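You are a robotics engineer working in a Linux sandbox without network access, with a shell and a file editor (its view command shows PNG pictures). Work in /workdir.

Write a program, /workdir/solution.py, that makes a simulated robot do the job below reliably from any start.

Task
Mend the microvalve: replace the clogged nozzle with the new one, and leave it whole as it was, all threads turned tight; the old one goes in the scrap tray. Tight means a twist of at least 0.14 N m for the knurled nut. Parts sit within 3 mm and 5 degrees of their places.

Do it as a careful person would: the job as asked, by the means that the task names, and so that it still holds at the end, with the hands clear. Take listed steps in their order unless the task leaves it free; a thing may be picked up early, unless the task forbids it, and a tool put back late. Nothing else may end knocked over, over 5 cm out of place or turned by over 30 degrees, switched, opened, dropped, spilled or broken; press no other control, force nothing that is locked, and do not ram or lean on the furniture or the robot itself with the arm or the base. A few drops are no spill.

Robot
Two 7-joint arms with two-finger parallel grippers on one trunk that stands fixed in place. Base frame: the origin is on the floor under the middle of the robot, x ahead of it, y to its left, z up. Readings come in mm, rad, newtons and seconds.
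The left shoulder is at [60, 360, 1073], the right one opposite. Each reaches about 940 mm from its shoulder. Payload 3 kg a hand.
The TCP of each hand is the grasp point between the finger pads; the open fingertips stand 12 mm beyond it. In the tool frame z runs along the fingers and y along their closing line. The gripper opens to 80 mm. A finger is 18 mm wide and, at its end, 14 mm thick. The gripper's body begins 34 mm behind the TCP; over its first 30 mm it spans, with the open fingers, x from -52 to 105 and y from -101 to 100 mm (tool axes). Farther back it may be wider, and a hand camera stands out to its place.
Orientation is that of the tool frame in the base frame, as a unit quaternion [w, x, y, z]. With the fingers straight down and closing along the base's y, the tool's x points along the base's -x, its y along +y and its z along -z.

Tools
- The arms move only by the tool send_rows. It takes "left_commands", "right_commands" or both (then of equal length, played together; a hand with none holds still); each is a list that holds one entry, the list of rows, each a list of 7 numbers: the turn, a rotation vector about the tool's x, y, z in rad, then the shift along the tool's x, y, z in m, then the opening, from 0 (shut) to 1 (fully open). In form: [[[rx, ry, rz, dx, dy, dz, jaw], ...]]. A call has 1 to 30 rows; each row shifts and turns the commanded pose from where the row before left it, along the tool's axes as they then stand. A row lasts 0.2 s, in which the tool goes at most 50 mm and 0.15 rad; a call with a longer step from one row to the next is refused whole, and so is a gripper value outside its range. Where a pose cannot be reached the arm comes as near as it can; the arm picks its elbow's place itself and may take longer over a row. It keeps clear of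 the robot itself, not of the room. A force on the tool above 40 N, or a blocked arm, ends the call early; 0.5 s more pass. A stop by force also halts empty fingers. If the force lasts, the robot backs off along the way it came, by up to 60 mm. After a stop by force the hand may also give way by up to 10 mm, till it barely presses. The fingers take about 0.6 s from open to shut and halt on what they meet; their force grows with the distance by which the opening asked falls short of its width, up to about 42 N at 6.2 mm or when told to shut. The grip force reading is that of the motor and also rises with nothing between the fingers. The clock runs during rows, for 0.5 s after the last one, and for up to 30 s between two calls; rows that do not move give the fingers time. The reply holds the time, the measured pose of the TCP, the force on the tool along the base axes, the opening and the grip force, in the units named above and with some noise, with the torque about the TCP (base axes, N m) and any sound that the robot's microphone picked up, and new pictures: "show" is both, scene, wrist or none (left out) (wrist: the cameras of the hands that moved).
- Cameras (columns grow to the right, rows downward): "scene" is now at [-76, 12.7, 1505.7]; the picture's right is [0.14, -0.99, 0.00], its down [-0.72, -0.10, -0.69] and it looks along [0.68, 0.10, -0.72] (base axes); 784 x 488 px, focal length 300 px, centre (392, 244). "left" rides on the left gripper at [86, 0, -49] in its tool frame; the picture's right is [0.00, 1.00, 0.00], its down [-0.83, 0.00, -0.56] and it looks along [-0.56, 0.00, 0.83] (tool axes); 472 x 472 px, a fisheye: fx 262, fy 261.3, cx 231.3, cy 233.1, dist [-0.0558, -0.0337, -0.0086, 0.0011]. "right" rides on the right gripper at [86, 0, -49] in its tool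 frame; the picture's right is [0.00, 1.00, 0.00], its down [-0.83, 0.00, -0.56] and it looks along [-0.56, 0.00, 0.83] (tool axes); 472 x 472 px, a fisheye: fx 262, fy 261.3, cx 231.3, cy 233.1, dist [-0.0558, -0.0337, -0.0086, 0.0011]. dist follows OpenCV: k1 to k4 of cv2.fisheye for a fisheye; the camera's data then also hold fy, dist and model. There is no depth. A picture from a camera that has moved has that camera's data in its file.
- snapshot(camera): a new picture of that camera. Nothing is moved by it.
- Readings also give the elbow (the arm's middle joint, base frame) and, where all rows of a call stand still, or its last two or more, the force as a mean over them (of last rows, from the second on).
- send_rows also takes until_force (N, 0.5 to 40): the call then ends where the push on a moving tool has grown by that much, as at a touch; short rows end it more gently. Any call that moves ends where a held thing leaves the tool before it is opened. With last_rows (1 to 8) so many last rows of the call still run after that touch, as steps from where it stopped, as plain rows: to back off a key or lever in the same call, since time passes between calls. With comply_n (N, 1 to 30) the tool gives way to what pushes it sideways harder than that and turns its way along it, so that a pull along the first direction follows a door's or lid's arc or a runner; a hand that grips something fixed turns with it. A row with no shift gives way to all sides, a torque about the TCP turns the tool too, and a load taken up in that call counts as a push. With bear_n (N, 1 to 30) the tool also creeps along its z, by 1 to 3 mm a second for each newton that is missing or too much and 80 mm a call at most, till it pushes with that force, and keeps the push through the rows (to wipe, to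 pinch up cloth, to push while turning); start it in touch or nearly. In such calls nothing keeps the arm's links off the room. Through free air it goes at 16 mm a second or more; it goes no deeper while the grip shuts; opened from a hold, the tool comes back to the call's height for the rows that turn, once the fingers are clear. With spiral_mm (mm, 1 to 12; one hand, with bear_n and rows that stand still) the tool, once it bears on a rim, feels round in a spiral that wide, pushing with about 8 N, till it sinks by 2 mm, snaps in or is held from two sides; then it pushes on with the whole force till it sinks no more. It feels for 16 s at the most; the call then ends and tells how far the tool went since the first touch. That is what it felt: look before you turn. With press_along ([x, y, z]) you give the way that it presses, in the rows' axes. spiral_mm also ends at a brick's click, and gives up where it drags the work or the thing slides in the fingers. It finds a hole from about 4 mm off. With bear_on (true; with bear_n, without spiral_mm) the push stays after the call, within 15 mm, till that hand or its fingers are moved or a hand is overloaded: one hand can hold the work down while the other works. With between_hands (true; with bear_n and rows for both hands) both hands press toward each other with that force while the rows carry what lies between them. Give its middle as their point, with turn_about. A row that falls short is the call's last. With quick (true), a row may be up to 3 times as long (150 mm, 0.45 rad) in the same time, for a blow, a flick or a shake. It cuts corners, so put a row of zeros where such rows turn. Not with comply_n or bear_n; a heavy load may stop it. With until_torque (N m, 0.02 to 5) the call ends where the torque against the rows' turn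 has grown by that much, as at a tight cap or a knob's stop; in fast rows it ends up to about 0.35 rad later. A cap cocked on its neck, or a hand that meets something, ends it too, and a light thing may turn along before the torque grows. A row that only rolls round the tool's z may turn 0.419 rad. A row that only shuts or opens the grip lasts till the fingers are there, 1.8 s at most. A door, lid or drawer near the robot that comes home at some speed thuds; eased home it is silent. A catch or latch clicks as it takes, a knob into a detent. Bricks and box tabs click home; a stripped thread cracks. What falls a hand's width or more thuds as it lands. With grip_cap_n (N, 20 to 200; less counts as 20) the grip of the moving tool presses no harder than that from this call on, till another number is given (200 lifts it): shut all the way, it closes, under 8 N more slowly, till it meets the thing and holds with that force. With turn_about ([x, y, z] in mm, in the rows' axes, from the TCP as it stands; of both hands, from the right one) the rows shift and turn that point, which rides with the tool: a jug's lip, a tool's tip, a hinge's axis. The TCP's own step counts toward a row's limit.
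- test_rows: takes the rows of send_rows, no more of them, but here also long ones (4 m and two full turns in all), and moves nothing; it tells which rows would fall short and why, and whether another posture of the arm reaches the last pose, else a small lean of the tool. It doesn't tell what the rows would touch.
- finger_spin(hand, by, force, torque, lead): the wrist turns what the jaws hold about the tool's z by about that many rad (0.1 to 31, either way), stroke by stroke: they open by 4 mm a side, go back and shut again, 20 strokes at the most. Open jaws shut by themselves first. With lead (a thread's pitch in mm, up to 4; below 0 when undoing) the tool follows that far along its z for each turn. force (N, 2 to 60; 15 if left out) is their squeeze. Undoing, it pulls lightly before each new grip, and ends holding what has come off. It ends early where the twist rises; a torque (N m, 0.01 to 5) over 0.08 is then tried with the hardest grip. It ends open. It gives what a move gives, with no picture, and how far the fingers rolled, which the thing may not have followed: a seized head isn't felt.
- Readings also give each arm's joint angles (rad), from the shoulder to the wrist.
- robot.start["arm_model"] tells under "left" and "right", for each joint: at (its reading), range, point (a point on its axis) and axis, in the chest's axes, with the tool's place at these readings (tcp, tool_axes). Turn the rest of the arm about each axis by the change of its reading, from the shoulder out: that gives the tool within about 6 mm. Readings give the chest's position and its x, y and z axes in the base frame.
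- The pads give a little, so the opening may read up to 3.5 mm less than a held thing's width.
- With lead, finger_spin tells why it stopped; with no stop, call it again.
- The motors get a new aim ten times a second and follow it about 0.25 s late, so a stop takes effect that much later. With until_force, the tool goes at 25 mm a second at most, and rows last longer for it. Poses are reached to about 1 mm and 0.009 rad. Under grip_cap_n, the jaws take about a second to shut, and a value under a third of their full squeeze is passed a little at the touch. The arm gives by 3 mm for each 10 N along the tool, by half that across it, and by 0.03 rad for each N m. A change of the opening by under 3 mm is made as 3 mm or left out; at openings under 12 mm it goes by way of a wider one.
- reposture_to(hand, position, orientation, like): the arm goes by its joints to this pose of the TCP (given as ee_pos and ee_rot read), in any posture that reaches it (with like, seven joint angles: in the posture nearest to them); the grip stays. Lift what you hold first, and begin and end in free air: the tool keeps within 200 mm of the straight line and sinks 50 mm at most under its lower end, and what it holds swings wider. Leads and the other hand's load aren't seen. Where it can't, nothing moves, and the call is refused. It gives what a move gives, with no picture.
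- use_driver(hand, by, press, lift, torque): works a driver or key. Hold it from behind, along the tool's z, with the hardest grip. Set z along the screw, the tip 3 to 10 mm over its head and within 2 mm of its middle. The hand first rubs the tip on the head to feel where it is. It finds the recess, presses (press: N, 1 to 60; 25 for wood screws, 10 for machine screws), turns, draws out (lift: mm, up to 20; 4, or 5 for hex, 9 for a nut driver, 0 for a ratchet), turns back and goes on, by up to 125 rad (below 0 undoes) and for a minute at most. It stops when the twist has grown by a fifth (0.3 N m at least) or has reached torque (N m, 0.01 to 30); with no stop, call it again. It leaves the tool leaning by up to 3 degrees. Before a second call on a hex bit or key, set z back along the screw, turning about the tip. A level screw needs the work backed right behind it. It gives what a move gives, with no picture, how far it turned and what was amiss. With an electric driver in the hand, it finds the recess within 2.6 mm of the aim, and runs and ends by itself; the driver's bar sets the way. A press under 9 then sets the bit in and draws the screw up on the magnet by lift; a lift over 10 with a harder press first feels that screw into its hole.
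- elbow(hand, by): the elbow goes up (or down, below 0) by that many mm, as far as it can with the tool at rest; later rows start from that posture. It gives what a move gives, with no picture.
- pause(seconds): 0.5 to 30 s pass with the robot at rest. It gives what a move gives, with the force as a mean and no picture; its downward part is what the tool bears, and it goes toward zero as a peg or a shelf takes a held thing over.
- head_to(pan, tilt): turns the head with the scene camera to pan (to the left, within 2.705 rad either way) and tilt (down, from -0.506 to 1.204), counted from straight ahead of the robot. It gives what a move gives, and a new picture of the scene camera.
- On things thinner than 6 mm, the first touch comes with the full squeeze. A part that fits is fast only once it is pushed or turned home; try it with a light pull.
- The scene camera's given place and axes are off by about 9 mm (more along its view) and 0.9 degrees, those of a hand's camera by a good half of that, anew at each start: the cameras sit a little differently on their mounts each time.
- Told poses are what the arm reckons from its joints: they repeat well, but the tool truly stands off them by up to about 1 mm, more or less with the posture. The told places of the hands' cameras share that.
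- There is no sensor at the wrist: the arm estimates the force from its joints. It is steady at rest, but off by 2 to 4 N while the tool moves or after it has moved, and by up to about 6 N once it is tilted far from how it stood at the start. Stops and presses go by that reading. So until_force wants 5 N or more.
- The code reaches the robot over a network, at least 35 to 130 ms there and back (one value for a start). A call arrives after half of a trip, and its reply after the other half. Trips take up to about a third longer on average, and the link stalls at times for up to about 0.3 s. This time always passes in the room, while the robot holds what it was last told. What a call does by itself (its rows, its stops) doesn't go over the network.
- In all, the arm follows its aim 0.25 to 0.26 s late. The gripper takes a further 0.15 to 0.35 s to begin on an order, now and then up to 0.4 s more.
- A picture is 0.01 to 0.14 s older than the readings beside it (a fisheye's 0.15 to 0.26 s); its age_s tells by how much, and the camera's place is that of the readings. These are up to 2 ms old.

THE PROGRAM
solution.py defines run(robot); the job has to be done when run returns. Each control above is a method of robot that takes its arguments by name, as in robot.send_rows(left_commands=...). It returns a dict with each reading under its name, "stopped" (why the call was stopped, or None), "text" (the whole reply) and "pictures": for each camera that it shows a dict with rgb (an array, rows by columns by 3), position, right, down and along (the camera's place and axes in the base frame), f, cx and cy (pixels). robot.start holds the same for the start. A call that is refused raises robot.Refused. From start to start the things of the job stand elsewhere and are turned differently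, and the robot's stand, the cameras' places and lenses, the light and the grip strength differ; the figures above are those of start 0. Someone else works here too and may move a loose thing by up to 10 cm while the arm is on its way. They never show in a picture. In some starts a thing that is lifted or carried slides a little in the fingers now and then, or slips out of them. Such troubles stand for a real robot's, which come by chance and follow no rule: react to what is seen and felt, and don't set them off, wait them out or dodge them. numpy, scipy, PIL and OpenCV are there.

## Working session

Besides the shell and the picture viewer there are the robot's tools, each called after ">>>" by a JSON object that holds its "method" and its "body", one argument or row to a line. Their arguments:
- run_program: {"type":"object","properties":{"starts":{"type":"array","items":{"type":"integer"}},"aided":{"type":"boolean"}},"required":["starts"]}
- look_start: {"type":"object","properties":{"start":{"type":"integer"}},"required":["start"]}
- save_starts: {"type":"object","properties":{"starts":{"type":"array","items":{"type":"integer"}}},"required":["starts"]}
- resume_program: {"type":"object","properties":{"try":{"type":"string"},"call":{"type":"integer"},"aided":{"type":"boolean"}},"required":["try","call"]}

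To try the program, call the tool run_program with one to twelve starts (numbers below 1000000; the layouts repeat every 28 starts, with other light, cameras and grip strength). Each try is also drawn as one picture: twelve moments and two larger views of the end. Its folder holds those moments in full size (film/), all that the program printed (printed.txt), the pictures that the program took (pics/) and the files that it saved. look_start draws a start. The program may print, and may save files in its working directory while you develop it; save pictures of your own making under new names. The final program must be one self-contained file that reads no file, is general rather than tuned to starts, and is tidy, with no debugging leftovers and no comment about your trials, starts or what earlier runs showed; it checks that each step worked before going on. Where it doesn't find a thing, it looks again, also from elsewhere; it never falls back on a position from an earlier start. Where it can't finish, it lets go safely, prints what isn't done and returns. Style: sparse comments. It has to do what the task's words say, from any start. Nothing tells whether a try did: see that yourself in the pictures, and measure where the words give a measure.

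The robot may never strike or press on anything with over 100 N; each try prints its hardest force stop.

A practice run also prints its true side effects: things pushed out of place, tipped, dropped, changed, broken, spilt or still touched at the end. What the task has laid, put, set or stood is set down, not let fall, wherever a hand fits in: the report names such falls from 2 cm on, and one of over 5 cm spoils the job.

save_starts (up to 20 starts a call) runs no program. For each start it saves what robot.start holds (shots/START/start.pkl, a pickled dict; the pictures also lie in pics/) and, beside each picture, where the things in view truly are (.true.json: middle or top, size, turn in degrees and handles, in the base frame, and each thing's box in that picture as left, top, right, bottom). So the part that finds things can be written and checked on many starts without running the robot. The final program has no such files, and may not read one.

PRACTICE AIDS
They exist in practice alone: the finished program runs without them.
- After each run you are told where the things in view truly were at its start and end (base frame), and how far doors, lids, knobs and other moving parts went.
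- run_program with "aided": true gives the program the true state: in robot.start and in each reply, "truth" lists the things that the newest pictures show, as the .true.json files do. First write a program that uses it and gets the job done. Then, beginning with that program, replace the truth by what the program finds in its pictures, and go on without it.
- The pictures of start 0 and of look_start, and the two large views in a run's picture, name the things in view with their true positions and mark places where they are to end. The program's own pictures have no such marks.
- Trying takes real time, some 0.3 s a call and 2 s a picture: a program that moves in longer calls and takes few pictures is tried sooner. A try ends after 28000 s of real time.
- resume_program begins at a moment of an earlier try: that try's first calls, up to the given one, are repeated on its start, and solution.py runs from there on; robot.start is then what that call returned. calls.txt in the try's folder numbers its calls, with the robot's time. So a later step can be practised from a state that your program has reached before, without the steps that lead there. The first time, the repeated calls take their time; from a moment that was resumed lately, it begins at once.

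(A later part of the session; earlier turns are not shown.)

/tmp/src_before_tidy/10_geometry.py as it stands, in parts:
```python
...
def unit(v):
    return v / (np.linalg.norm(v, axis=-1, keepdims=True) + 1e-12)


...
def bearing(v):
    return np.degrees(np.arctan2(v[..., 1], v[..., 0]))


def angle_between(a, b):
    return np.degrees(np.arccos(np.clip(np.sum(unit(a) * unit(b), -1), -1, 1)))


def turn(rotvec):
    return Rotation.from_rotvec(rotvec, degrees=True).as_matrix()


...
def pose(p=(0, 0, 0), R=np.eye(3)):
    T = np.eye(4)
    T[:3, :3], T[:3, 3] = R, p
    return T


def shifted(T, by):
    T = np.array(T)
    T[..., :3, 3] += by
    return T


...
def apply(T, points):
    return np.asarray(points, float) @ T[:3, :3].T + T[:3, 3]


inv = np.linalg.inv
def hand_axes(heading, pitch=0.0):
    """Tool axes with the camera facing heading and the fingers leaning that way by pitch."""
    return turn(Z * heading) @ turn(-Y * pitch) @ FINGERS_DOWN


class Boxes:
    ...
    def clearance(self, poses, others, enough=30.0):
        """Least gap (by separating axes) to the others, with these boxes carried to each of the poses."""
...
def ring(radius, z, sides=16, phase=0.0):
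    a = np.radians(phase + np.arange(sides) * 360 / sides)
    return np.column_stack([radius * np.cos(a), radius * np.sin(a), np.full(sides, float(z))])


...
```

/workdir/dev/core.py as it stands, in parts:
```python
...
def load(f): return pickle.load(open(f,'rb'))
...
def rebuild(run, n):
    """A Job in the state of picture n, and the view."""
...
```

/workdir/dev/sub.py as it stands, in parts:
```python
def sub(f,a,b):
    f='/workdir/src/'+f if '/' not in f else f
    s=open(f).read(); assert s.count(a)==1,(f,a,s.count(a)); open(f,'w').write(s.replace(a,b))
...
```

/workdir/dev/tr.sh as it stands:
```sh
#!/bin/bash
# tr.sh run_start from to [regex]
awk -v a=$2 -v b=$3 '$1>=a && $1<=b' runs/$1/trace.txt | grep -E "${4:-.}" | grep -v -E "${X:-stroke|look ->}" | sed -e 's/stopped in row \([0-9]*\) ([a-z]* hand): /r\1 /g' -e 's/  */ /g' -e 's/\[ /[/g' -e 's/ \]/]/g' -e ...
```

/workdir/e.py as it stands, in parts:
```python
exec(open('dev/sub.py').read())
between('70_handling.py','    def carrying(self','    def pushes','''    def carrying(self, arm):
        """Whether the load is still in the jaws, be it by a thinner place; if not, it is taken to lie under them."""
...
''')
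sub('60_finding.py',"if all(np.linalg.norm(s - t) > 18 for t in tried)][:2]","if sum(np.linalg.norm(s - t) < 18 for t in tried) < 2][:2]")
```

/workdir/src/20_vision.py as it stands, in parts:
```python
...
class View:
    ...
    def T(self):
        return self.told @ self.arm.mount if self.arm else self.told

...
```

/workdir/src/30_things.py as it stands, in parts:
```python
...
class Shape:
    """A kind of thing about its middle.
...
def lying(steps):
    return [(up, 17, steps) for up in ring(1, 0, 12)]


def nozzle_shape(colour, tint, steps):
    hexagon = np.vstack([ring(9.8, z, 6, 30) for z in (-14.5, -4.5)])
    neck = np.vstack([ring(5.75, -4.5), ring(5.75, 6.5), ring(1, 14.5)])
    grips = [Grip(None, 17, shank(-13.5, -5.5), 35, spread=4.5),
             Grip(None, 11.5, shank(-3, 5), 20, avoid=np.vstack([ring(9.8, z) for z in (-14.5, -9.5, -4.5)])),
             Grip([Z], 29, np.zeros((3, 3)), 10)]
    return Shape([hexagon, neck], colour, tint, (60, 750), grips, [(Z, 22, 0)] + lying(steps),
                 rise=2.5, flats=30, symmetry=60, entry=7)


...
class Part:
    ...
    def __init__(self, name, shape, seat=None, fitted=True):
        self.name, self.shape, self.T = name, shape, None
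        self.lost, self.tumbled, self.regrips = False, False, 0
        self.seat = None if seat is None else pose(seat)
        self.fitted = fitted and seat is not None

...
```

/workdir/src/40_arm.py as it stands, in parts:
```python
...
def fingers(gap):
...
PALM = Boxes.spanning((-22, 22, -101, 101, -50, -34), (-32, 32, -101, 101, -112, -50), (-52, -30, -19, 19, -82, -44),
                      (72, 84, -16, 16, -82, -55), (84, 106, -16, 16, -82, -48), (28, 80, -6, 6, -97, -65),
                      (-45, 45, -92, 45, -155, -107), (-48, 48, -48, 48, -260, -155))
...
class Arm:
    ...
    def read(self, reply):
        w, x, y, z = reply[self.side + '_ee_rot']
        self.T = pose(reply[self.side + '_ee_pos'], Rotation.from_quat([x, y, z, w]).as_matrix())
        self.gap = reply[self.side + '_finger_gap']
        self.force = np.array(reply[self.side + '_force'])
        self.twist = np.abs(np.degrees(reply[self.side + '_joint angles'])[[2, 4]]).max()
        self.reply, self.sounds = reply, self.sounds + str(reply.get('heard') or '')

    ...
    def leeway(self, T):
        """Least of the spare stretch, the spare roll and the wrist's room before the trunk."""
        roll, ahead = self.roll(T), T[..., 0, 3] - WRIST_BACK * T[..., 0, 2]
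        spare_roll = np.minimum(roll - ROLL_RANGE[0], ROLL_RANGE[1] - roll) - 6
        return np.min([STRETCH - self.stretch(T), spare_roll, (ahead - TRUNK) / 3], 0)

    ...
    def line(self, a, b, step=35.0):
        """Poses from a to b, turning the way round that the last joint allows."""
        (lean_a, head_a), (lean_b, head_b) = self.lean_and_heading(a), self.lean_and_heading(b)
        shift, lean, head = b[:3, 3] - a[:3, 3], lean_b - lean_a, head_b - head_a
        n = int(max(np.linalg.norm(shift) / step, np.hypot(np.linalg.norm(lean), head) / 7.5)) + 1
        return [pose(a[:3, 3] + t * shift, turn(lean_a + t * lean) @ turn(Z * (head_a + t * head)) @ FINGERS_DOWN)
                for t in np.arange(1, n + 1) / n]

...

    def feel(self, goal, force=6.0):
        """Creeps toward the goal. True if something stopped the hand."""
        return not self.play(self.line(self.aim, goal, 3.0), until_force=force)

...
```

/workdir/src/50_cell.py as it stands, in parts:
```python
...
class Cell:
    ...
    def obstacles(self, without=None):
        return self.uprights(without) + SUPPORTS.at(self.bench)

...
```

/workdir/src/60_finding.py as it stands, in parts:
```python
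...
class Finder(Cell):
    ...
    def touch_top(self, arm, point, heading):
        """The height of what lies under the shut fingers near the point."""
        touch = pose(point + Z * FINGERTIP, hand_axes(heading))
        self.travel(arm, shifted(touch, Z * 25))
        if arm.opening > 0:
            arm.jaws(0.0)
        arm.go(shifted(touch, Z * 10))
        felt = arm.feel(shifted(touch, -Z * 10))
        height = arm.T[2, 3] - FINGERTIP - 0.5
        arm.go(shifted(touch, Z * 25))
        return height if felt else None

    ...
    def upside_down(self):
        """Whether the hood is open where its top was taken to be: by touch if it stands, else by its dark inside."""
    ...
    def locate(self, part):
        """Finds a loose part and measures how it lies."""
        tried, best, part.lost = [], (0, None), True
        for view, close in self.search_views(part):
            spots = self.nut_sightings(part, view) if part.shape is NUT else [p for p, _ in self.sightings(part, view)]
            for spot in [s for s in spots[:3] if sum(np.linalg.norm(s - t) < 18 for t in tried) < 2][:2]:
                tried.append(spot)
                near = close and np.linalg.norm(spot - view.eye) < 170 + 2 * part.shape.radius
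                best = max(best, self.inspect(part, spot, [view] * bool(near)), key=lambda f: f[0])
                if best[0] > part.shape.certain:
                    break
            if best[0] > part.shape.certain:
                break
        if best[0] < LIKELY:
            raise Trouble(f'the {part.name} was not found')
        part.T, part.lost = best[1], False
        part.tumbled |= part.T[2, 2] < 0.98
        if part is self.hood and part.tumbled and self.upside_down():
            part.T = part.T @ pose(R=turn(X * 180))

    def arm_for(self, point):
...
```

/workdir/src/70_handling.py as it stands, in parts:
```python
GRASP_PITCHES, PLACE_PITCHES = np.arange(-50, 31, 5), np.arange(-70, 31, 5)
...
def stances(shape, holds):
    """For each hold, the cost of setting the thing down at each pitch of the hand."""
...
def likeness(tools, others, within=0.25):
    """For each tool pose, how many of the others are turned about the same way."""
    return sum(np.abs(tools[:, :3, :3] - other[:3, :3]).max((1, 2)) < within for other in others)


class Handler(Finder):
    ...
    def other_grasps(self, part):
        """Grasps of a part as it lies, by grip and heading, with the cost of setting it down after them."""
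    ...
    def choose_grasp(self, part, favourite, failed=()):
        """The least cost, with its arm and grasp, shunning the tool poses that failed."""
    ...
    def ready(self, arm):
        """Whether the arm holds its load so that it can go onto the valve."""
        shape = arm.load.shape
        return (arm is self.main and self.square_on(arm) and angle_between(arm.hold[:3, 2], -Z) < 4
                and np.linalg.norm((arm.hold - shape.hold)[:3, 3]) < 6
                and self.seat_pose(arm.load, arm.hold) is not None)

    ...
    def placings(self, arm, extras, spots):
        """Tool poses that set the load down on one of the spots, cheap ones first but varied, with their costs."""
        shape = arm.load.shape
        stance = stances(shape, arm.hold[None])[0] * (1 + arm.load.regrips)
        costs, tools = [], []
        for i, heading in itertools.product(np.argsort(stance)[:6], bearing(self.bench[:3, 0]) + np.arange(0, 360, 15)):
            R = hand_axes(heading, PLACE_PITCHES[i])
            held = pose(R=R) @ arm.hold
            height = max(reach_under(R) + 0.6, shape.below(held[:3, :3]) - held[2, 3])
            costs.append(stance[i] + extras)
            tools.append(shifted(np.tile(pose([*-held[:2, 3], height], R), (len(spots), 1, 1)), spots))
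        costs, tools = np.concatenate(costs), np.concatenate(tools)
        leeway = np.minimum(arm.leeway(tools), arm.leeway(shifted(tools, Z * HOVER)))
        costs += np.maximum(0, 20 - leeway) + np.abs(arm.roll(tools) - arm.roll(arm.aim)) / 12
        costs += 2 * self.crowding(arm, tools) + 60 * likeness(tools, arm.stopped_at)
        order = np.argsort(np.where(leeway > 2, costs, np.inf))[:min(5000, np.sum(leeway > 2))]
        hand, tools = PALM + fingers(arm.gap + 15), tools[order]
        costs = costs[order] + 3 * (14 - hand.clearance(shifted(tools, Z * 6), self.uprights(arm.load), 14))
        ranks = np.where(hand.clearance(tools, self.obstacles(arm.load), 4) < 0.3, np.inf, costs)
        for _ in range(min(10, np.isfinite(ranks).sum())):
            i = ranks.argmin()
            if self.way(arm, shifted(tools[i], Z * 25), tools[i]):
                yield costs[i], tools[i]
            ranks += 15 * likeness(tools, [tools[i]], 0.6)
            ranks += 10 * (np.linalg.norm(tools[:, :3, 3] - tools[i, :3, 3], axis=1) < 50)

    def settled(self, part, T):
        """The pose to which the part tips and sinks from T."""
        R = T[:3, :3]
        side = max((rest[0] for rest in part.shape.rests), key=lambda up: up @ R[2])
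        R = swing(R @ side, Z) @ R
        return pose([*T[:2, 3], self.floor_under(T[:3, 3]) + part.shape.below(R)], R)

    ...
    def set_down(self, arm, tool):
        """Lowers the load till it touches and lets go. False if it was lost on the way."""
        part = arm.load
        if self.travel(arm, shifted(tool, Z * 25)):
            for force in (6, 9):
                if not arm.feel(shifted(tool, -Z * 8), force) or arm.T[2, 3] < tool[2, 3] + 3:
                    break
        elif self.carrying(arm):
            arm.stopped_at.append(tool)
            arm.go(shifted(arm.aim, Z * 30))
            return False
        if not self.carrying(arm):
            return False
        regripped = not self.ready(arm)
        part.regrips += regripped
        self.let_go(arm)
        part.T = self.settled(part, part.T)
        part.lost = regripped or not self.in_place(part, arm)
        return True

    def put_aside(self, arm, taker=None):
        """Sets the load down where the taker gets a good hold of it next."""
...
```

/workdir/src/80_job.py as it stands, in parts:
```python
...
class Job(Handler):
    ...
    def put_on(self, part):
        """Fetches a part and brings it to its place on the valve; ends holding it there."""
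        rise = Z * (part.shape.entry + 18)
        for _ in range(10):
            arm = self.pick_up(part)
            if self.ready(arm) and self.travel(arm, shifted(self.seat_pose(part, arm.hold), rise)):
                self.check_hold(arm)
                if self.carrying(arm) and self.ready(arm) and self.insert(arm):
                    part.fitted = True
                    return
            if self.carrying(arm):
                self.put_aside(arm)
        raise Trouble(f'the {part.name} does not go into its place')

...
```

>>> {"method": "run_program", "body": {
  "starts": [430,443,444,445,447,449,450,452,453,459,468,469],
  "aided": true
}}

```text
start 430: the program ran to its end; ended at 846 s after 354 calls; force stops 0; side effects: none; picture: runs/047_start430/film.png
truly, at the start (base frame, mm): nozzle middle [765.0, 91.0, 734.0], turned -83.0 degrees; nozzle hood middle [660.0, 80.0, 802.0], turned -45.0 degrees; scrap top [672.0, -97.0, 724.0], turned -34.0 degrees; leaflet middle [811.0, 313.0, 853.0], turned -52.0 degrees; scrap tray middle [672.0, -97.0, 731.0], turned -34.0 degrees
truly, at the end (base frame, mm): nozzle hood middle [660.0, 80.0, 802.0], turned -45.0 degrees; clogged nozzle middle [673.0, -99.0, 738.0], turned -60.0 degrees; scrap top [672.0, -97.0, 724.0], turned -34.0 degrees
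real 1311 s, 30 pictures

start 443: the program ran to its end; ended at 890 s after 365 calls; force stops 0; side effects: none; picture: runs/047_start443/film.png
truly, at the start (base frame, mm): nozzle middle [799.0, 54.0, 734.0], turned -45.0 degrees; nozzle hood middle [624.0, 45.0, 802.0], turned -45.0 degrees; scrap top [548.0, -108.0, 724.0], turned -47.0 degrees; scrap tray middle [548.0, -108.0, 731.0], turned -47.0 degrees; leaflet middle [882.0, 217.0, 853.0], turned -57.0 degrees
truly, at the end (base frame, mm): nozzle middle [625.0, 45.0, 800.0], turned -105.0 degrees; nozzle hood middle [624.0, 45.0, 802.0], turned -45.0 degrees; clogged nozzle middle [550.0, -109.0, 738.0], turned -60.0 degrees; scrap top [548.0, -108.0, 724.0], turned -47.0 degrees; door lever middle [573.0, 801.0, 1021.0], turned to -0.0 degrees (shut 0.0, open 40.0)
truly, parts that move: door lever turns from 0 (shut) to 40 (open) degrees: -0 at the start, -0 to -0 on the way, -0 at the end
real 1372 s, 32 pictures

start 444: the program ran to its end; ended at 839 s after 358 calls; force stops 0; side effects: none; picture: runs/047_start444/film.png
truly, at the start (base frame, mm): nozzle middle [645.0, 30.0, 734.0], turned -106.0 degrees; nozzle hood middle [523.0, 40.0, 802.0], turned -90.0 degrees; scrap top [392.0, -115.0, 724.0], turned -29.0 degrees; leaflet middle [798.0, 89.0, 853.0], turned -90.0 degrees; scrap tray middle [392.0, -115.0, 731.0], turned -29.0 degrees
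truly, at the end (base frame, mm): nozzle hood middle [523.0, 40.0, 802.0], turned -90.0 degrees; clogged nozzle middle [392.0, -115.0, 738.0], turned -105.0 degrees; scrap top [392.0, -115.0, 724.0], turned -29.0 degrees
real 1216 s, 30 pictures

start 445: the program ran to its end; ended at 853 s after 339 calls; force stops 0; side effects: none; picture: runs/047_start445/film.png
truly, at the start (base frame, mm): nozzle middle [558.0, -23.0, 734.0], turned -75.0 degrees; nozzle hood middle [589.0, 80.0, 802.0], turned -45.0 degrees; scrap top [634.0, -91.0, 724.0], turned 41.0 degrees; scrap tray middle [634.0, -91.0, 731.0], turned 41.0 degrees; leaflet middle [780.0, 230.0, 853.0], turned -36.0 degrees
truly, at the end (base frame, mm): nozzle middle [589.0, 80.0, 800.0], turned -45.0 degrees; nozzle hood middle [589.0, 80.0, 802.0], turned -45.0 degrees; clogged nozzle middle [635.0, -92.0, 738.0], turned -60.0 degrees; scrap top [634.0, -91.0, 724.0], turned 41.0 degrees
real 1330 s, 29 pictures

start 447: the program ran to its end; ended at 882 s after 367 calls; force stops 0; side effects: none; picture: runs/047_start447/film.png
truly, at the start (base frame, mm): nozzle middle [863.0, -112.0, 734.0], turned 50.0 degrees; nozzle hood middle [660.0, 80.0, 802.0], turned -45.0 degrees; scrap top [688.0, -80.0, 724.0], turned 102.0 degrees; scrap tray middle [688.0, -80.0, 731.0], turned 102.0 degrees; leaflet middle [881.0, 245.0, 853.0], turned -41.0 degrees
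truly, at the end (base frame, mm): nozzle middle [660.0, 80.0, 800.0], turned 75.0 degrees; nozzle hood middle [660.0, 80.0, 802.0], turned -45.0 degrees; clogged nozzle middle [690.0, -79.0, 738.0], turned -60.0 degrees; scrap top [688.0, -80.0, 724.0], turned 102.0 degrees
real 1314 s, 32 pictures

start 449: the program ran to its end; ended at 911 s after 388 calls; force stops 0; side effects: none; picture: runs/047_start449/film.png
truly, at the start (base frame, mm): nozzle middle [580.0, -13.0, 728.0], turned 165.0 degrees; nozzle hood middle [660.0, 9.0, 802.0], turned -45.0 degrees; scrap top [656.0, -159.0, 724.0], turned 111.0 degrees; scrap tray middle [656.0, -159.0, 731.0], turned 111.0 degrees; leaflet middle [736.0, 216.0, 853.0], turned -45.0 degrees
truly, at the end (base frame, mm): nozzle middle [660.0, 9.0, 800.0], turned -46.0 degrees; nozzle hood middle [660.0, 9.0, 802.0], turned -45.0 degrees; clogged nozzle middle [659.0, -161.0, 738.0], turned -60.0 degrees; scrap top [656.0, -159.0, 724.0], turned 111.0 degrees
truly, parts that move: door lever turns from 0 (shut) to 40 (open) degrees: -0 at the start, -0 to -0 on the way, -0 at the end
real 1409 s, 34 pictures

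start 450: the program ran to its end; ended at 895 s after 391 calls; force stops 0; side effects: none; picture: runs/047_start450/film.png
truly, at the start (base frame, mm): nozzle middle [671.0, 99.0, 728.0], turned -103.0 degrees; nozzle hood middle [624.0, 45.0, 802.0], turned -45.0 degrees; scrap top [593.0, -126.0, 724.0], turned -8.0 degrees; scrap tray middle [593.0, -126.0, 731.0], turned -8.0 degrees; leaflet middle [830.0, 124.0, 853.0], turned -47.0 degrees
truly, at the end (base frame, mm): nozzle middle [624.0, 45.0, 800.0], turned -46.0 degrees; nozzle hood middle [624.0, 45.0, 802.0], turned -45.0 degrees; clogged nozzle middle [595.0, -128.0, 738.0], turned -60.0 degrees; scrap top [593.0, -126.0, 724.0], turned -8.0 degrees; door lever middle [573.0, 801.0, 1021.0], turned to -0.0 degrees (shut 0.0, open 40.0)
truly, parts that move: door lever turns from 0 (shut) to 40 (open) degrees: -0 at the start, -0 to -0 on the way, -0 at the end
real 1327 s, 35 pictures

start 452: the program ran to its end; ended at 872 s after 366 calls; force stops 0; side effects: none; picture: runs/047_start452/film.png
truly, at the start (base frame, mm): nozzle middle [504.0, 57.0, 737.0], turned -12.0 degrees; nozzle hood middle [624.0, 45.0, 802.0], turned -45.0 degrees; scrap top [689.0, -137.0, 724.0], turned -69.0 degrees; scrap tray middle [689.0, -137.0, 731.0], turned -69.0 degrees; leaflet middle [854.0, 140.0, 853.0], turned -44.0 degrees
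truly, at the end (base frame, mm): nozzle middle [624.0, 45.0, 800.0], turned 15.0 degrees; nozzle hood middle [624.0, 45.0, 802.0], turned -45.0 degrees; clogged nozzle middle [691.0, -139.0, 738.0], turned -60.0 degrees; scrap top [689.0, -137.0, 724.0], turned -69.0 degrees; door lever middle [573.0, 801.0, 1021.0], turned to -0.0 degrees (shut 0.0, open 40.0)
truly, parts that move: door lever turns from 0 (shut) to 40 (open) degrees: -0 at the start, -0 to -0 on the way, -0 at the end
real 1353 s, 35 pictures

start 453: the program ran to its end; ended at 877 s after 375 calls; force stops 1, the hardest at 40 N; side effects: none; picture: runs/047_start453/film.png
truly, at the start (base frame, mm): nozzle middle [574.0, -402.0, 734.0], turned -37.0 degrees; nozzle hood middle [473.0, -310.0, 802.0], turned -90.0 degrees; scrap top [355.0, -475.0, 724.0], turned 20.0 degrees; scrap tray middle [355.0, -475.0, 731.0], turned 20.0 degrees
truly, at the end (base frame, mm): nozzle middle [473.0, -310.0, 800.0], turned 30.0 degrees; nozzle hood middle [473.0, -310.0, 802.0], turned -90.0 degrees; clogged nozzle middle [356.0, -477.0, 738.0], turned -120.0 degrees; scrap top [355.0, -475.0, 724.0], turned 20.0 degrees; scrap tray middle [355.0, -475.0, 731.0], turned 20.0 degrees
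real 1356 s, 32 pictures

start 459: the program ran to its end; ended at 909 s after 368 calls; force stops 0; side effects: none; picture: runs/047_start459/film.png
truly, at the start (base frame, mm): nozzle middle [614.0, 147.0, 734.0], turned -167.0 degrees; nozzle hood middle [660.0, 80.0, 802.0], turned -45.0 degrees; scrap top [654.0, -65.0, 724.0], turned -23.0 degrees; scrap tray middle [654.0, -65.0, 731.0], turned -23.0 degrees
truly, at the end (base frame, mm): nozzle middle [660.0, 80.0, 800.0], turned -165.0 degrees; nozzle hood middle [660.0, 80.0, 802.0], turned -45.0 degrees; clogged nozzle middle [654.0, -66.0, 738.0], turned -75.0 degrees; scrap top [654.0, -65.0, 724.0], turned -23.0 degrees
real 1419 s, 34 pictures

start 468: the program ran to its end; ended at 1214 s after 554 calls; force stops 0; side effects: none; picture: runs/047_start468/film.png
truly, at the start (base frame, mm): nozzle middle [466.0, 121.0, 728.0], turned -165.0 degrees; nozzle hood middle [523.0, 40.0, 802.0], turned -90.0 degrees; scrap top [388.0, -117.0, 724.0], turned -69.0 degrees; scrap tray middle [388.0, -117.0, 731.0], turned -69.0 degrees; leaflet middle [723.0, 2.0, 853.0], turned -97.0 degrees
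truly, at the end (base frame, mm): nozzle middle [523.0, 40.0, 800.0], turned 30.0 degrees; nozzle hood middle [523.0, 40.0, 802.0], turned 90.0 degrees; clogged nozzle middle [389.0, -117.0, 738.0], turned -90.0 degrees; scrap top [388.0, -117.0, 724.0], turned -69.0 degrees
real 1607 s, 57 pictures

start 469: the program ran to its end; ended at 1307 s after 619 calls; force stops 0; side effects: none; picture: runs/047_start469/film.png
truly, at the start (base frame, mm): nozzle middle [679.0, 73.0, 730.0], turned -119.0 degrees; nozzle hood middle [766.0, 45.0, 802.0], turned -45.0 degrees; scrap top [830.0, -150.0, 724.0], turned -29.0 degrees
truly, at the end (base frame, mm): heater plate middle [766.0, 45.0, 800.0], turned -46.0 degrees; nozzle hood middle [766.0, 45.0, 802.0], turned -45.0 degrees; knurled nut middle [745.0, 66.0, 812.0], turned 149.0 degrees; scrap top [830.0, -150.0, 724.0], turned -29.0 degrees
real 1665 s, 60 pictures
```

```bash
cd /workdir && grep -E "hood|STOP" runs/047_start468/trace.txt | grep -v adjust_mount | sed 's/  */ /g' | cut -c1-170 | head -30; echo; grep -E "clogged" runs/047_start469/trace.txt | tail -2 | cut -c1-170; grep -B2 -A2 "passed its limit" runs/047_start453/trace.txt | sed 's/  */ /g' | cut -c1-170
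```

```text
 52 > take_off hood
 75 confirm hood v7 -> True <[269.4 -50.2 23. ] y-30 t0@-150> err[ 0.6 0.1 -1.6] dyaw-0 truetilt0
 191 STOP <[ 29.6 -130. 40.2] h-120 p-0> j35 gap0.0 f[-2. 0.9 -0.7] stopped in row 12 (right hand): the held thing lef 
 457 STOP <[-13. -83.7 86.2] h60 p12> j26 gap0.0 f[-1.4 0.7 -0.2] stopped in row 12 (right hand): the held thing lef 
 486 STOP <[-16.2 -69.6 38.8] h106 p5> j14 gap0.0 f[-1.4 1.3 -0.7] stopped in row 1 (right hand): the held thing left 
 957 > snap_on_hood
 957 > put_on hood
 962 confirm hood v42 -> True <[269.4 -50. 23. ] y-30 t0@-150> err[ 0.8 0.1 -1.6] dyaw-0 truetilt0
 1031 confirm hood v44 -> False <[ -8.9 -149.8 23. ] y15 t0@41> err[-10.7 40.5 -22.6] dyaw1 truetilt90
 1031 > locate hood
 1038 measure hood (v45,v46) [ 9.6 -145.5 19.2] -> (0.9,<[ 32.2 -139.7 44.8] y15 t90@15>) m0.89 err[-0.7 -0.6 -0.8] dyaw1 truetilt90
 1056 confirm hood v49 -> True <[ 31.4 -139.5 44.8] y14 t90@-166> err[-0.5 0.2 -0.8] dyaw-0 truetilt90
 1082 > locate hood
 1089 measure hood (v50,v51) [ -9.9 -154.8 19.2] -> (0.7,<[ -3.7 -153. 23. ] y166 t0@166>) m0.69 err[-1. -0.7 -1.6] dyaw0 truetilt0
 1110 confirm hood v52 -> True <[ -4.7 -151.6 23. ] y166 t0@166> err[ 0.4 0.3 -1.6] dyaw-0 truetilt0
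 1130 > locate hood
 1138 measure hood (v53,v54) [ -14.3 -149.8 19.2] -> (0.9,<[ -9.9 -151. 23. ] y165 t0@165>) m0.91 err[-0. -0.5 -1.6] dyaw-0 truetilt0
 1162 confirm hood v55 -> True <[ -9.5 -150.5 23. ] y165 t0@165> err[ 0.5 -1. -1.6] dyaw-0 truetilt0

  509    measure clogged nozzle (v22,v23,v24) [187.4 -88.5  11.6] -> (0.8,<[185.3 -88.2  18.5] y47 t0@47>)  m0.76 err[0.4 0.9 0.5] dyaw0 truetilt0
 1292  confirm clogged nozzle v60 -> True <[185.6 -88.3  18.5] y46 t0@46> err[0.6 0.7 0.5] dyaw-1 truetilt0
 597 TEXT stopped in row 2 (right hand): the torque grew by the amount asked; the commanded pose is now the measured one
 597 resists R nut -> True <[ 29.5 -0.4 100.2] h-129 p-0> j17 gap20.2 f[ 1.4 -1.3 -3.3] stopped in row 2 (right hand): the torque grew by the amount asked; the commanded 
 607 TEXT stopped in row 5 (right hand): the force on the tool passed its limit at 40 N (the readings are from after the stop); the commanded pose is now the measured one
 607 feel <[ 30.2 0.1 101. ] h180 p-0> -> True <[ 30.5 0.4 111.2] h180 p0> j15 gap0.0 f[ 1. 0.3 -2.4] stopped in row 5 (right hand): the force on the to 
 608 touch_top R [30.2 0.1 99. ] 90.5 -> 818.6 
```

```bash
cd /workdir && N=60 W=190 X="xxx" dev/tr.sh 047_start468 957 1215
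```

```text
 957 touch_top R [-30.2 -0.1 99.] 90.0 -> 818.4 
 957 > snap_on_hood
 957 > put_on hood
 957 choose_grasp -> (0.3,R,<[269.4 -50.2 34.] h150 p-0> open48 grip34 hold[0. 0. 11.]) 
 962 confirm hood v42 -> True <[269.4 -50. 23.] y-30 t0@-150> err[0.8 0.1 -1.6] dyaw-0 tt0
 969 feel <[269.4 -50. 34.] h150 p-0> 7 -> False <[268.6 -49.7 33.9] h150 p0> j1 gap48.4 
 972 grasp grip34 -> True <[268.7 -49.8 33.9] h150 p0> j1 gap33.9 
 977 check_hold R -> None v43 hold [0.7 0. 10.9] tilt -0.0 err[-0.3 31.5 0.5] dyaw4 tt94
 977 > insert R
 980 feel <[-8.5 0.4 89.9] h180 p0> 6 -> True <[-9. 1.5 153.4] h-180 p0> j10 gap33.0 r2 the force on the to 
 981 feel <[-9. 1.5 89.9] h180 p0> 9 -> True <[-9.2 1.7 153.2] h-180 p-0> j10 gap33.0 r3 the force on the to 
 998 BEAR <[-8.6 -0.6 153.3] h-178 p-0> j10 gap33.0 ["right joints allow a turn about the tool's z of: [3.491, -3.316]", 'the right tool went since the first touch: [-2.0, -0.5, 0.1]']
 999 feel <[-8.6 -0.6 89.9] h180 p0> 6 -> True <[-8.3 -1. 153.5] h-178 p0> j11 gap33.0 r3 the force on the to 
 1000 feel <[-8.3 -1. 89.9] h180 p0> 9 -> True <[-8.5 -0.6 153.3] h-179 p-0> j10 gap33.0 r3 the force on the to 
 1018 BEAR <[-7.8 -3.1 153.3] h-179 p-0> j11 gap33.0 ["right joints allow a turn about the tool's z of: [3.491, -3.316]", 'the right tool went since the first touch: [-2.1, -0.8, 0.0]']
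 1019 feel <[-7.8 -3.1 89.9] h180 p0> 6 -> True <[-7.6 -3.1 153.5] h-178 p0> j11 gap33.0 r3 the force on the to 
 1021 > put_aside R
 1021 choose_grasp -> (0.6,R,<[-10. -150. 34.] h-165 p0> open48 grip34 hold[0. 0. 11.]) 
 1021 > set_down R <[-10.7 -150.2 34.] h-165 p-0>
 1027 feel <[-10.7 -150.2 26.] h-165 p-0> 6 -> True <[-9.5 -150. 56.4] h-165 p-0> j17 gap33.0 r3 the force on the to 
 1028 feel <[-10.7 -150.2 26.] h-165 p-0> 9 -> True <[-9.6 -149.9 56.4] h-165 p-0> j17 gap33.0 r3 the force on the to 
 1031 confirm hood v44 -> False <[-8.9 -149.8 23.] y15 t0@41> err[-10.7 40.5 -22.6] dyaw1 tt90
 1031 > locate hood
 1034 look -> v45 <[16. -143.5 139.6] h-165 p0>
 1038 look -> v46 <[-3.5 -123.3 135.6] h-60 p-0>
 1038 measure hood (v45,v46) [9.6 -145.5 19.2] -> (0.9,<[32.2 -139.7 44.8] y15 t90@15>) m0.89 err[-0.7 -0.6 -0.8] dyaw1 tt90
 1043 look -> v47 <[83.1 -117.5 131.5] h-150 p15>
 1043 darkest 1 -> 0.1 
 1050 look -> v48 <[-13.6 -168.5 131.5] h45 p15>
 1050 darkest -1 -> 0.4 
 1050 choose_grasp -> (59.7,R,<[14.8 -144.2 28.1] h-165 p-50> open48 grip34 hold[24.4 0. 3.1]) 
 1056 confirm hood v49 -> True <[31.4 -139.5 44.8] y14 t90@-166> err[-0.5 0.2 -0.8] dyaw-0 tt90
 1067 feel <[13.9 -143.9 28.1] h-166 p-50> 7 -> False <[14.5 -143.8 28.5] h-166 p-50> j35 gap48.0 
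 1070 grasp grip34 -> True <[14.4 -143.3 28.5] h-166 p-50> j34 gap33.9 
 1071 > put_aside R
 1071 choose_grasp -> (18.4,R,<[-10. -150. 34.] h-15 p0> open48 grip34 hold[0. 0. 11.]) 
 1071 > set_down R <[-28.5 -145. 44.8] h165 p30>
 1079 feel <[-28.5 -145. 36.8] h165 p30> 6 -> True <[-28.2 -144.4 46.5] h165 p30> j29 gap33.9 r10 the force on the t 
 1082 > locate hood
 1084 look -> v50 <[15.7 -148.8 140.8] h-180 p0>
 1089 look -> v51 <[-16.9 -129.6 135.6] h-75 p0>
 1089 measure hood (v50,v51) [-9.9 -154.8 19.2] -> (0.7,<[-3.7 -153. 23.] y166 t0@166>) m0.69 err[-1. -0.7 -1.6] dyaw0 tt0
 1103 feel <[-3.7 -153. 49.] h76 p-0> -> True <[-3.1 -152.5 60.8] h76 p-0> j29 gap0.0 r5 the force on the to 
 1104 touch_top R [-3.7 -153. 47.] -13.7 -> 767.7 
 1104 choose_grasp -> (25.6,R,<[-3.7 -153. 25.7] h166 p-0> open48 grip34 hold[0. -0. 2.7]) 
 1110 confirm hood v52 -> True <[-4.7 -151.6 23.] y166 t0@166> err[0.4 0.3 -1.6] dyaw-0 tt0
 1117 feel <[-4.7 -151.6 25.7] h166 p0> 7 -> False <[-4.8 -151.3 26.5] h166 p0> j50 gap47.5 
 1121 grasp grip34 -> True <[-4.8 -151.4 26.5] h166 p0> j50 gap33.9 
 1122 > put_aside R
 1122 choose_grasp -> (18.8,R,<[-10. -150. 34.] h-15 p0> open48 grip34 hold[0. 0. 11.]) 
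 1122 > set_down R <[-10.1 -150. 26.6] h165 p-0>
 1126 feel <[-10.1 -150. 18.6] h165 p-0> 6 -> True <[-10.4 -150.4 50.3] h165 p0> j48 gap33.0 r3 the force on the to 
 1127 feel <[-10.1 -150. 18.6] h165 p-0> 9 -> True <[-10.5 -150.6 50.2] h165 p0> j48 gap33.0 r3 the force on the to 
 1130 > locate hood
 1133 look -> v53 <[14.3 -156.5 139.2] h165 p-0>
 1138 look -> v54 <[-13.8 -124.2 136.2] h-90 p-0>
 1138 measure hood (v53,v54) [-14.3 -149.8 19.2] -> (0.9,<[-9.9 -151. 23.] y165 t0@165>) m0.91 err[-0. -0.5 -1.6] dyaw-0 tt0
 1151 feel <[-9.9 -151. 49.] h75 p-0> -> True <[-9.8 -151.1 60.5] h75 p-0> j31 gap0.0 r5 the force on the to 
 1152 touch_top R [-9.9 -151. 47.] -15.1 -> 767.4 
 1152 choose_grasp -> (18.5,R,<[-9.9 -151. 34.] h-15 p-0> open48 grip34 hold[0. 0. 11.]) 
```

```bash
cd /workdir && grep -E "HEARD|touch_top" runs/047_start468/trace.txt | tail -3 | cut -c1-120; python3 - <<'E'
exec(open('dev/sub.py').read())
sub('40_arm.py', '''    def feel(self, goal, force=6.0):''', '''    def feel(self, goal, force=6.0, step=3.0):''')
sub('40_arm.py', '''self.line(self.aim, goal, 3.0), until_force''', '''self.line(self.aim, goal, step), until_force''')
sub('60_finding.py', '''        felt = arm.feel(shifted(touch, -Z * 10))''', '''        felt = arm.feel(shifted(touch, -Z * 10), step=1.5)''')
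sub('60_finding.py', '''        part.T, part.lost = best[1], False
        part.tumbled |= part.T[2, 2] < 0.98
        if part is self.hood and part.tumbled and self.upside_down():
            part.T = part.T @ pose(R=turn(X * 180))
''', '''        last, part.T, part.lost = part.T, best[1], False
        part.tumbled |= part.T[2, 2] < 0.98
        if part is self.hood and part.tumbled and self.upside_down():
            flips = [part.T @ pose(R=turn(axis * 180)) for axis in (X, Y)]
            part.T = max(flips, key=lambda T: np.sum(T[:3, :3] * last[:3, :3]))
''')
E
N=70 W=150 X="stroke|look ->|TEXT|untwist|withdraw|feel|choose_grasp" dev/tr.sh 047_start469 480 900
```

```text
 1152     touch_top R [  -9.9 -151.    47. ] -15.1 -> 767.4 
 1188    HEARD snap
 1200   touch_top R [ -0.   0. 106.] 90.0 -> 826.0 
 480 grasp grip17 -> True <[-129.7 -150.1 13.9] h120 p0> j21 gap16.2 
 486 confirm scrap tray v21 -> True <[182.4 -92.7 11.] y16 t0@16> err[0.3 -0.2 0.] dyaw0 tt0
 486 > set_down R <[185.6 -91.6 19.3] h75 p10>
 494 > locate clogged nozzle
 504 measure clogged nozzle (v22,v23) [187.4 -88.5 11.6] -> (0.5,<[185.5 -88.6 18.5] y105 t0@105>) m0.53 err[0.3 0.5 0.5] dyaw-2 tt0
 509 measure clogged nozzle (v22,v23,v24) [187.4 -88.5 11.6] -> (0.8,<[185.3 -88.2 18.5] y47 t0@47>) m0.76 err[0.4 0.9 0.5] dyaw0 tt0
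 509 in_tray -> True 
 509 > put_on new nozzle
 509 > locate new nozzle
 535 measure new nozzle (v25,v26) [-87.8 -42.8 11.6] -> (1.0,<[-82. -40.8 10.1] y168 t85@13>) m0.96 err[-0. -0.3 0.1] dyaw2 tt85
 541 confirm new nozzle v27 -> True <[-81.9 -40.8 10.1] y166 t85@11> err[0.1 -0.3 0.1] dyaw0 tt85
 549 grasp grip17 -> True <[-89. -42.8 15.] h-4 p-0> j28 gap19.8 
 550 > put_aside L
 550 > set_down L <[-213.4 -144. 14.2] h-60 p-5>
 566 > locate new nozzle
 573 measure new nozzle (v28,v29) [-212.4 -142.6 11.6] -> (1.0,<[-207.6 -148.1 8.5] y136 t90@-44>) m0.98 err[0.3 0. 0.5] dyaw-30 tt90
 580 confirm new nozzle v30 -> True <[-206.5 -148.9 8.5] y136 t90@-44> err[0.5 -1.3 0.5] dyaw-29 tt90
 586 grasp grip17 -> True <[-210.5 -146.8 16.5] h-59 p-50> j55 gap19.8 
 587 > put_aside L
 587 > set_down L <[-65.2 -108.7 17.4] h-165 p-45>
 606 > locate new nozzle
 632 measure new nozzle (v31,v32) [-67.9 -104.1 11.6] -> (1.0,<[-69.2 -106.5 8.1] y-167 t103@-156>) m0.99 err[0.8 0.1 1.1] dyaw-10 tt103
 639 confirm new nozzle v33 -> True <[-70. -107.4 8.1] y-167 t103@-156> err[-0.4 -0. 1.1] dyaw-11 tt103
 648 grasp grip17 -> True <[-64.2 -104.9 14.5] h24 p5> j10 gap18.5 
 650 > put_aside L
 650 > set_down L <[-66.6 -115.9 13.8] h-60 p-0>
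 668 > locate new nozzle
 675 measure new nozzle (v34,v35) [-68.9 -111.5 11.6] -> (0.9,<[-70. -109.9 7.6] y-144 t102@120>) m0.93 err[-0.1 -0.7 0.6] dyaw-24 tt103
 681 confirm new nozzle v36 -> True <[-69.7 -109.9 7.6] y-144 t102@121> err[0.1 -1. 0.6] dyaw-24 tt103
 690 grasp grip17 -> True <[-66.9 -116.1 14.3] h-59 p0> j25 gap18.2 
 692 > put_aside L
 692 > set_down L <[-66.3 -116.4 14.3] h-60 p-5>
 707 > locate new nozzle
 715 measure new nozzle (v37,v38) [-68.9 -110.5 11.6] -> (1.0,<[-70. -108.9 7.6] y-144 t103@120>) m0.96 err[0.6 -0.1 0.6] dyaw-24 tt103
 721 confirm new nozzle v39 -> True <[-69.7 -109. 7.6] y-144 t103@120> err[0.7 -0.3 0.6] dyaw-24 tt103
 728 grasp grip17 -> True <[-65.9 -114.9 13.9] h-60 p-0> j25 gap18.2 
 729 > put_aside L
 729 > set_down L <[-66.2 -116.6 14.] h-60 p-5>
 744 > locate new nozzle
 751 measure new nozzle (v40,v41) [-68.5 -111.6 11.6] -> (0.9,<[-69.8 -109.7 8.2] y-155 t104@121>) m0.91 err[0.1 0.3 1.2] dyaw25 tt103
 758 confirm new nozzle v42 -> True <[-69.5 -109.7 8.2] y-155 t104@121> err[0.3 0. 1.2] dyaw24 tt103
 766 grasp grip17 -> True <[-64.2 -118.1 16.] h-60 p-0> j25 gap18.5 
 767 > put_aside L
 767 > set_down L <[-232.9 -160.8 14.8] h-105 p-10>
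 784 > locate new nozzle
 791 measure new nozzle (v43,v44) [-230. -153.5 11.6] -> (0.8,<[-229.6 -150.6 9.8] y165 t90@75>) m0.82 err[-0.1 -0.3 1.8] dyaw-30 tt90
 797 confirm new nozzle v45 -> True <[-229. -148.9 9.8] y165 t90@75> err[1.5 0.5 1.8] dyaw-30 tt90
 806 grasp grip17 -> True <[-229.3 -150.9 16.2] h-105 p20> j38 gap18.2 
 808 > put_aside L
 808 > set_down L <[-75.8 -113.3 17.3] h-150 p-50>
 817 > locate new nozzle
 826 measure new nozzle (v46,v47) [-72.1 -111.8 11.6] -> (0.9,<[-73. -113.6 14.5] y92 t0@92>) m0.85 err[0.1 -0.3 0.5] dyaw2 tt0
 829 confirm new nozzle v48 -> True <[-72.6 -114. 14.5] y91 t0@91> err[0.1 -0.9 0.5] dyaw1 tt0
 836 grasp grip17 -> True <[-72.7 -114.4 13.5] h-59 p0> j6 gap16.2 
 841 check_hold L -> None v49 hold [1.1 -0. -1.1] tilt -0.9 err[-0.1 -0.4 1.4] dyaw0 tt0
 841 > insert L
 847 confirm new nozzle v50 -> True <[1.2 -0.7 80.5] y1 t0@0> err[0.3 -1.3 0.5] dyaw1 tt0
 847 seated new nozzle -> True 
 847 > put_on heater plate
 852 confirm heater plate v51 -> True <[-269.6 -189.6 4.5] y-15 t0@85> err[0. -0.9 0.5] dyaw0 tt0
 861 grasp grip24 -> True <[-270.3 -190.3 14.1] h-15 p0> j18 gap23.4 
 866 check_hold L -> None v52 hold [-0.5 0. 9.1] tilt 0.5 err[0.8 -0.3 -0.3] dyaw-0 tt0
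 866 > insert L
 873 confirm heater plate v53 -> True <[0. -0.3 80.5] y1 t0@0> err[-0.2 -0.2 0.5] dyaw0 tt0
 873 seated heater plate -> True 
 873 > put_on nut
 877 confirm nut v54 -> True <[-170.7 -169.9 7.] y45 t0@-135> err[0.1 -0.5 0.] dyaw-17 tt0
 886 grasp grip20 -> True <[-170.8 -169.8 15.5] h-15 p-0> j16 gap20.1 
 892 check_hold L -> None v55 hold [-0.1 -0. 8.2] tilt 0.2 err[-0.3 0.4 0.5] dyaw-18 tt0
 892 > insert L
```

```bash
cd /workdir && grep -E "choose_grasp" runs/047_start469/trace.txt | awk '$1>=670 && $1<=800' | sed 's/  */ /g' | cut -c1-120 | awk '!s[$1]++ || s[$1]<=2' | head -20; cat > /tmp/t4.py <<'E'
exec(open('dev/core.py').read())
Arm.reaches=lambda s,st: True
J,A,v=rebuild('047_start469',36); part=J.new
print(apply(inv(J.bench),part.middle), angle_between(part.T[:3,2],Z), bearing(part.T[:3,2]))
obst=J.obstacles(part)
rows=[]
for grip,width,costs,tools,holds in J.other_grasps(part):
    st=stances(part.shape,holds); 
    for i in np.argsort(costs)[:400]:
        T=tools[i]; hand=PALM+fingers(width+14)
        j=st[i].argmin(); up=hand_axes(0,PLACE_PITCHES[j])[2]@holds[i][:3,:3]
        rows.append((costs[i],st[i].min(),grip.width,bearing(-T[:3,0]),np.degrees(np.arcsin(-T[2,0])),PLACE_PITCHES[j],angle_between(up,Z),A.leeway(T),hand.clearance(T,obst,7)[0]))
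rows=np.array(sorted(rows)); 
np.set_printoptions(precision=1)
print(rows[:3]); up=rows[rows[:,6]<25]; print(up[:10])
E
python3 /tmp/t4.py
```

```text
 675 choose_grasp -> (111.3,L,<[ -66.6 -115.8 14.2] h-60 p-0> open34 grip17 hold[ 6.8 -0. 6.6]) 
 692 choose_grasp -> (72.7,L,<[ -69. -111.7 15.5] h-60 p15> open34 grip17 hold[ 3.8 -0. 6.3]) 
 692 choose_grasp -> (77.7,L,<[-125.7 -151.2 16.1] h-15 p25> open27 grip17 hold[ 7.3 -0. 5. ]) 
 715 choose_grasp -> (111.7,L,<[ -66.5 -114.7 14.3] h-60 p-0> open33 grip17 hold[ 6.8 -0. 6.7]) 
 729 choose_grasp -> (72.7,L,<[ -69. -111.7 15.5] h-60 p15> open34 grip17 hold[ 3.8 -0. 6.3]) 
 729 choose_grasp -> (77.7,L,<[-125.7 -151.2 16.1] h-15 p25> open27 grip17 hold[ 7.3 -0. 5. ]) 
 751 choose_grasp -> (114.6,L,<[ -65.1 -117.6 15.8] h-59 p-0> open33 grip17 hold[ 9.2 -0. 7.7]) 
 767 choose_grasp -> (84.3,L,<[ -64.5 -111.8 15.9] h-74 p20> open40 grip17 hold[6.8 0. 5.4]) 
 767 choose_grasp -> (73.0,L,<[-133.9 -152.3 17.2] h31 p-40> open34 grip17 hold[-9.1 -0. 3.8]) 
 791 choose_grasp -> (66.2,L,<[-230.1 -152.5 16.1] h-105 p20> open31 grip17 hold[ 4. -0. 5.2]) 
[ -70.01 -109.89    7.6 ] 102.32390742084596 75.67399324145201
[[  89.4   46.5   17.  -104.3   30.   -55.    17.3  112.9   -9. ]
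 [  90.9   46.    17.  -104.3   30.   -55.    17.3  112.9   -9. ]
 [  96.1   45.9   17.   -89.3   30.   -55.    17.7  118.4  -14. ]]
[[  89.4   46.5   17.  -104.3   30.   -55.    17.3  112.9   -9. ]
 [  90.9   46.    17.  -104.3   30.   -55.    17.3  112.9   -9. ]
 [  96.1   45.9   17.   -89.3   30.   -55.    17.7  118.4  -14. ]
 [  97.2   47.1   17.  -119.3   30.   -55.    17.7  100.3   -1. ]
 [  97.7   45.4   17.   -89.3   30.   -55.    17.7  118.4  -14. ]
 [  98.8   46.5   17.  -119.3   30.   -55.    17.7  100.3    0. ]
 [ 102.6   45.1   17.   -74.3   30.   -55.    19.2  108.9   -5. ]
 [ 104.2   44.5   17.   -74.3   30.   -55.    19.2  108.9   -5. ]
 [ 104.5   47.    17.  -134.3   30.   -55.    19.2   77.6   -6. ]
 [ 105.5   66.3   17.  -104.3   30.   -55.    17.3  113.    -7. ]]
```

```bash
cd /workdir && grep -n "regrips" src/*.py | cut -c1-170; python3 - <<'E'
exec(open('dev/sub.py').read())
sub('30_things.py', '''    return Shape([hexagon, neck], colour, tint, (60, 750), grips, [(Z, 22, 0)] + lying(steps),
''', '''    tip_down = [(unit(up), 0, steps) for up in ring(1, -0.23, 12)]
    return Shape([hexagon, neck], colour, tint, (60, 750), grips, [(Z, 22, 0), *lying(steps), *tip_down],
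''')
sub('30_things.py', '''self.lost, self.tumbled, self.regrips = False, False, 0''', '''self.lost, self.tumbled, self.regrips = False, False, []''')
sub('70_handling.py', '''(1 + arm.load.regrips)''', '''(1 + len(arm.load.regrips))''')
sub('70_handling.py', '''60 * likeness(tools, arm.stopped_at)''', '''60 * likeness(tools, arm.stopped_at + arm.load.regrips[-2:])''')
sub('70_handling.py', '''        part.regrips += regripped
''', '''        part.regrips += [tool] * regripped
''')
sub('80_job.py', '''        rise = Z * (part.shape.entry + 18)
        for _ in range(10):''', '''        rise = Z * (part.shape.entry + 18)
        for _ in range(14):''')
E
cat dev/mc.py | head -60
```

```text
src/30_things.py:32:    A rest is the side that is up, the lean from which it settles there, and the regrips needed to stand it up.
src/30_things.py:134:        self.lost, self.tumbled, self.regrips = False, False, 0
src/70_handling.py:12:    costs = [REGRIP * regrips + 0.7 * lean + 150 * (lean > tolerance)
src/70_handling.py:13:             for side, tolerance, regrips in shape.rests for lean in [angle_between(up, side)]]
src/70_handling.py:278:        stance = stances(shape, arm.hold[None])[0] * (1 + arm.load.regrips)
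src/70_handling.py:328:        part.regrips += regripped
exec(open('/workdir/dev/core.py').read())
from multiprocessing import Pool
import os,time
Arm.reaches=lambda s,st: True
def scenes():
    out={}
    for run,n in cases(r'confirm heater plate v(\d+) -> True','02[4-6]_*'):
        out.setdefault(int(run.split('start')[1])%28,(run,int(n)))
    return list(out.values())
def setup(k):
    rng=np.random.default_rng(k); run,n=SC[k%len(SC)]; J,A,v=rebuild(run,n); A.load=None
    part=[J.nuts[0],J.hood,J.old,J.plate,J.plate][k%5]; part.fitted=False
    for _ in range(1000):
        xy=rng.normal(0,70,2)+[0,-15]; p=apply(J.bench,[*xy,0])
        lie=rng.random()<0.65 and part is not J.plate
        R=turn(Z*rng.uniform(0,360))@turn(X*90*lie)
        T=pose([*p[:2],J.floor_under(p)+part.shape.below(R)],R)
        C=apply(T,part.shape.corners)
        if J.on_bench(p) and J.obstacles(part).distance(C+Z*.6).min()>0 and J.uprights(part).distance(T[:3,3])[0]>6: break
    part.T=T
    return J,part,(k,run,part.name,lie,np.round(xy),round(float(bearing((inv(J.bench)@T)[:3,2 if lie else 0]))))
def sample(k):
    J,part,info=setup(k); log=[]
    for n in range(4):
        c,arm,g=J.choose_grasp(part,J.main)
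        if arm: return info,n,log
        P=sorted(J.drags(part),key=lambda p:p[0])
        if not P: return info,-1,log
        d=(P[0][3]-P[0][2])[:3,3]; part.T=shifted(part.T,d); part.T[2,3]=J.floor_under(part.middle)+part.shape.below(part.T[:3,:3]); log.append(apply(inv(J.bench),part.middle).round()[:2].tolist())
    return info,-2,log
SC=scenes()
if __name__=='__main__':
    ks=load('/tmp/mcbad.pkl') if sys.argv[1]=='bad' else range(int(sys.argv[1]))
    R=Pool(2).map(sample,ks,1)
    from collections import Counter
    print(Counter((r[0][2],r[1]) for r in R))
    if sys.argv[1]!='bad': pickle.dump([r[0][0] for r in R if r[1]],open('/tmp/mcbad.pkl','wb'))
    for r in [r for r in R if r[1]<0][:int(sys.argv[2])]: print(*r[0],r[1],r[2])
```

```bash
cd /workdir && cat > /tmp/t5.py <<'E'
exec(open('dev/core.py').read())
import time
from multiprocessing import Pool
Arm.reaches=lambda s,st: True
def sim(case):
    run,n,main=case
    J,A,v=rebuild(run,n); part=J.new; log=[]; t0=time.time()
    J.main=J.arms[main=='R']
    for k in range(8):
        c,arm,g=J.choose_grasp(part,J.main)
        if arm is None: log.append('none'); break
        arm.T=arm.aim=shifted(g.tool,Z*24); arm.load,arm.grip,arm.hold=part,g.grip,g.hold; arm.gap=arm.opening=g.grip.width
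        if J.ready(arm): log.append('READY'); break
        def sd(arm,tool):
            part.T=J.settled(part,tool@arm.hold); part.regrips+=[tool]; arm.load=None; arm.T=arm.aim=shifted(tool,Z*40)
            log.append('%s p%.0f>%.0f t%.0f %s'%(arm.side[0],np.degrees(np.arcsin(-g.tool[2,0])),np.degrees(np.arcsin(-tool[2,0])),angle_between(part.T[:3,2],Z),apply(inv(J.bench),part.middle)[:2].round()))
        J.set_down=sd; J.put_aside(arm)
    return case,log,round(time.time()-t0)
for r in Pool(2).imap(sim,[('047_start469',n,'L') for n in (27,30,33,36)]+[('047_start468',19,'R'),('047_start449',14,'R'),('047_start450',14,'R')]): print(*r)
E
for s in 468 449 450 452; do grep -m1 "confirm new nozzle" runs/047_start$s/trace.txt | cut -c1-100; grep -m1 "put_aside" runs/047_start$s/trace.txt; done
```

```text
  394   confirm new nozzle v17 -> True <[-80.2 -56.8   9.8] y107 t90@17> err[ 0.3 -1.2  1.2] dyaw2 t
   64  > put_aside R
  381   confirm new nozzle v15 -> True <[-40.8 -72.    8.5] y121 t90@-59> err[-0.6 -0.1  0.5] dyaw-2
   63  > put_aside R
  392   confirm new nozzle v17 -> True <[-5.2 72.3  8.5] y-79 t90@101> err[-0.1  1.2  0.6] dyaw-21 t
   79  > put_aside R
  396   confirm new nozzle v17 -> False <[-95.1 -72.4  13.8] y-145 t51@69> err[ 1.3  3.5 -3.4] dyaw2
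   73  > put_aside R
```

```bash
cd /workdir && sed -i "s/('047_start468',19,'R'),('047_start449',14,'R'),('047_start450',14,'R')/('047_start468',17,'R'),('047_start449',15,'R'),('047_start450',17,'R'),('047_start452',17,'R')/" /tmp/t5.py && OMP_NUM_THREADS=1 python3 /tmp/t5.py
```

```text
('047_start469', 27, 'L') ['l p-0>-0 t90 [ -70. -110.]', 'l p20>-50 t0 [-210. -150.]', 'READY'] 10
('047_start469', 30, 'L') ['l p-50>-45 t90 [ -70. -110.]', 'l p15>-55 t0 [-210. -150.]', 'READY'] 8
('047_start469', 33, 'L') ['l p5>-5 t90 [ -70. -110.]', 'l p20>-50 t0 [-210. -150.]', 'READY'] 9
('047_start469', 36, 'L') ['l p-0>-0 t103 [ -70. -110.]', 'l p-0>-5 t103 [ -70. -110.]', 'l p-0>-5 t103 [-250. -150.]', 'l p30>15 t90 [-50. -90.]', 'l p20>-50 t0 [ -70. -110.]', 'READY'] 31
('047_start468', 17, 'R') ['r p-0>-0 t90 [130. -30.]', 'r p20>-50 t0 [ -70. -110.]', 'READY'] 14
('047_start449', 15, 'R') ['r p15>-60 t0 [ -10. -130.]', 'READY'] 2
('047_start450', 17, 'R') ['r p-5>-5 t90 [130. -30.]', 'r p15>-60 t0 [-170. -190.]', 'READY'] 17
('047_start452', 17, 'R') ['r p-0>-50 t0 [ -50. -150.]', 'READY'] 8
```

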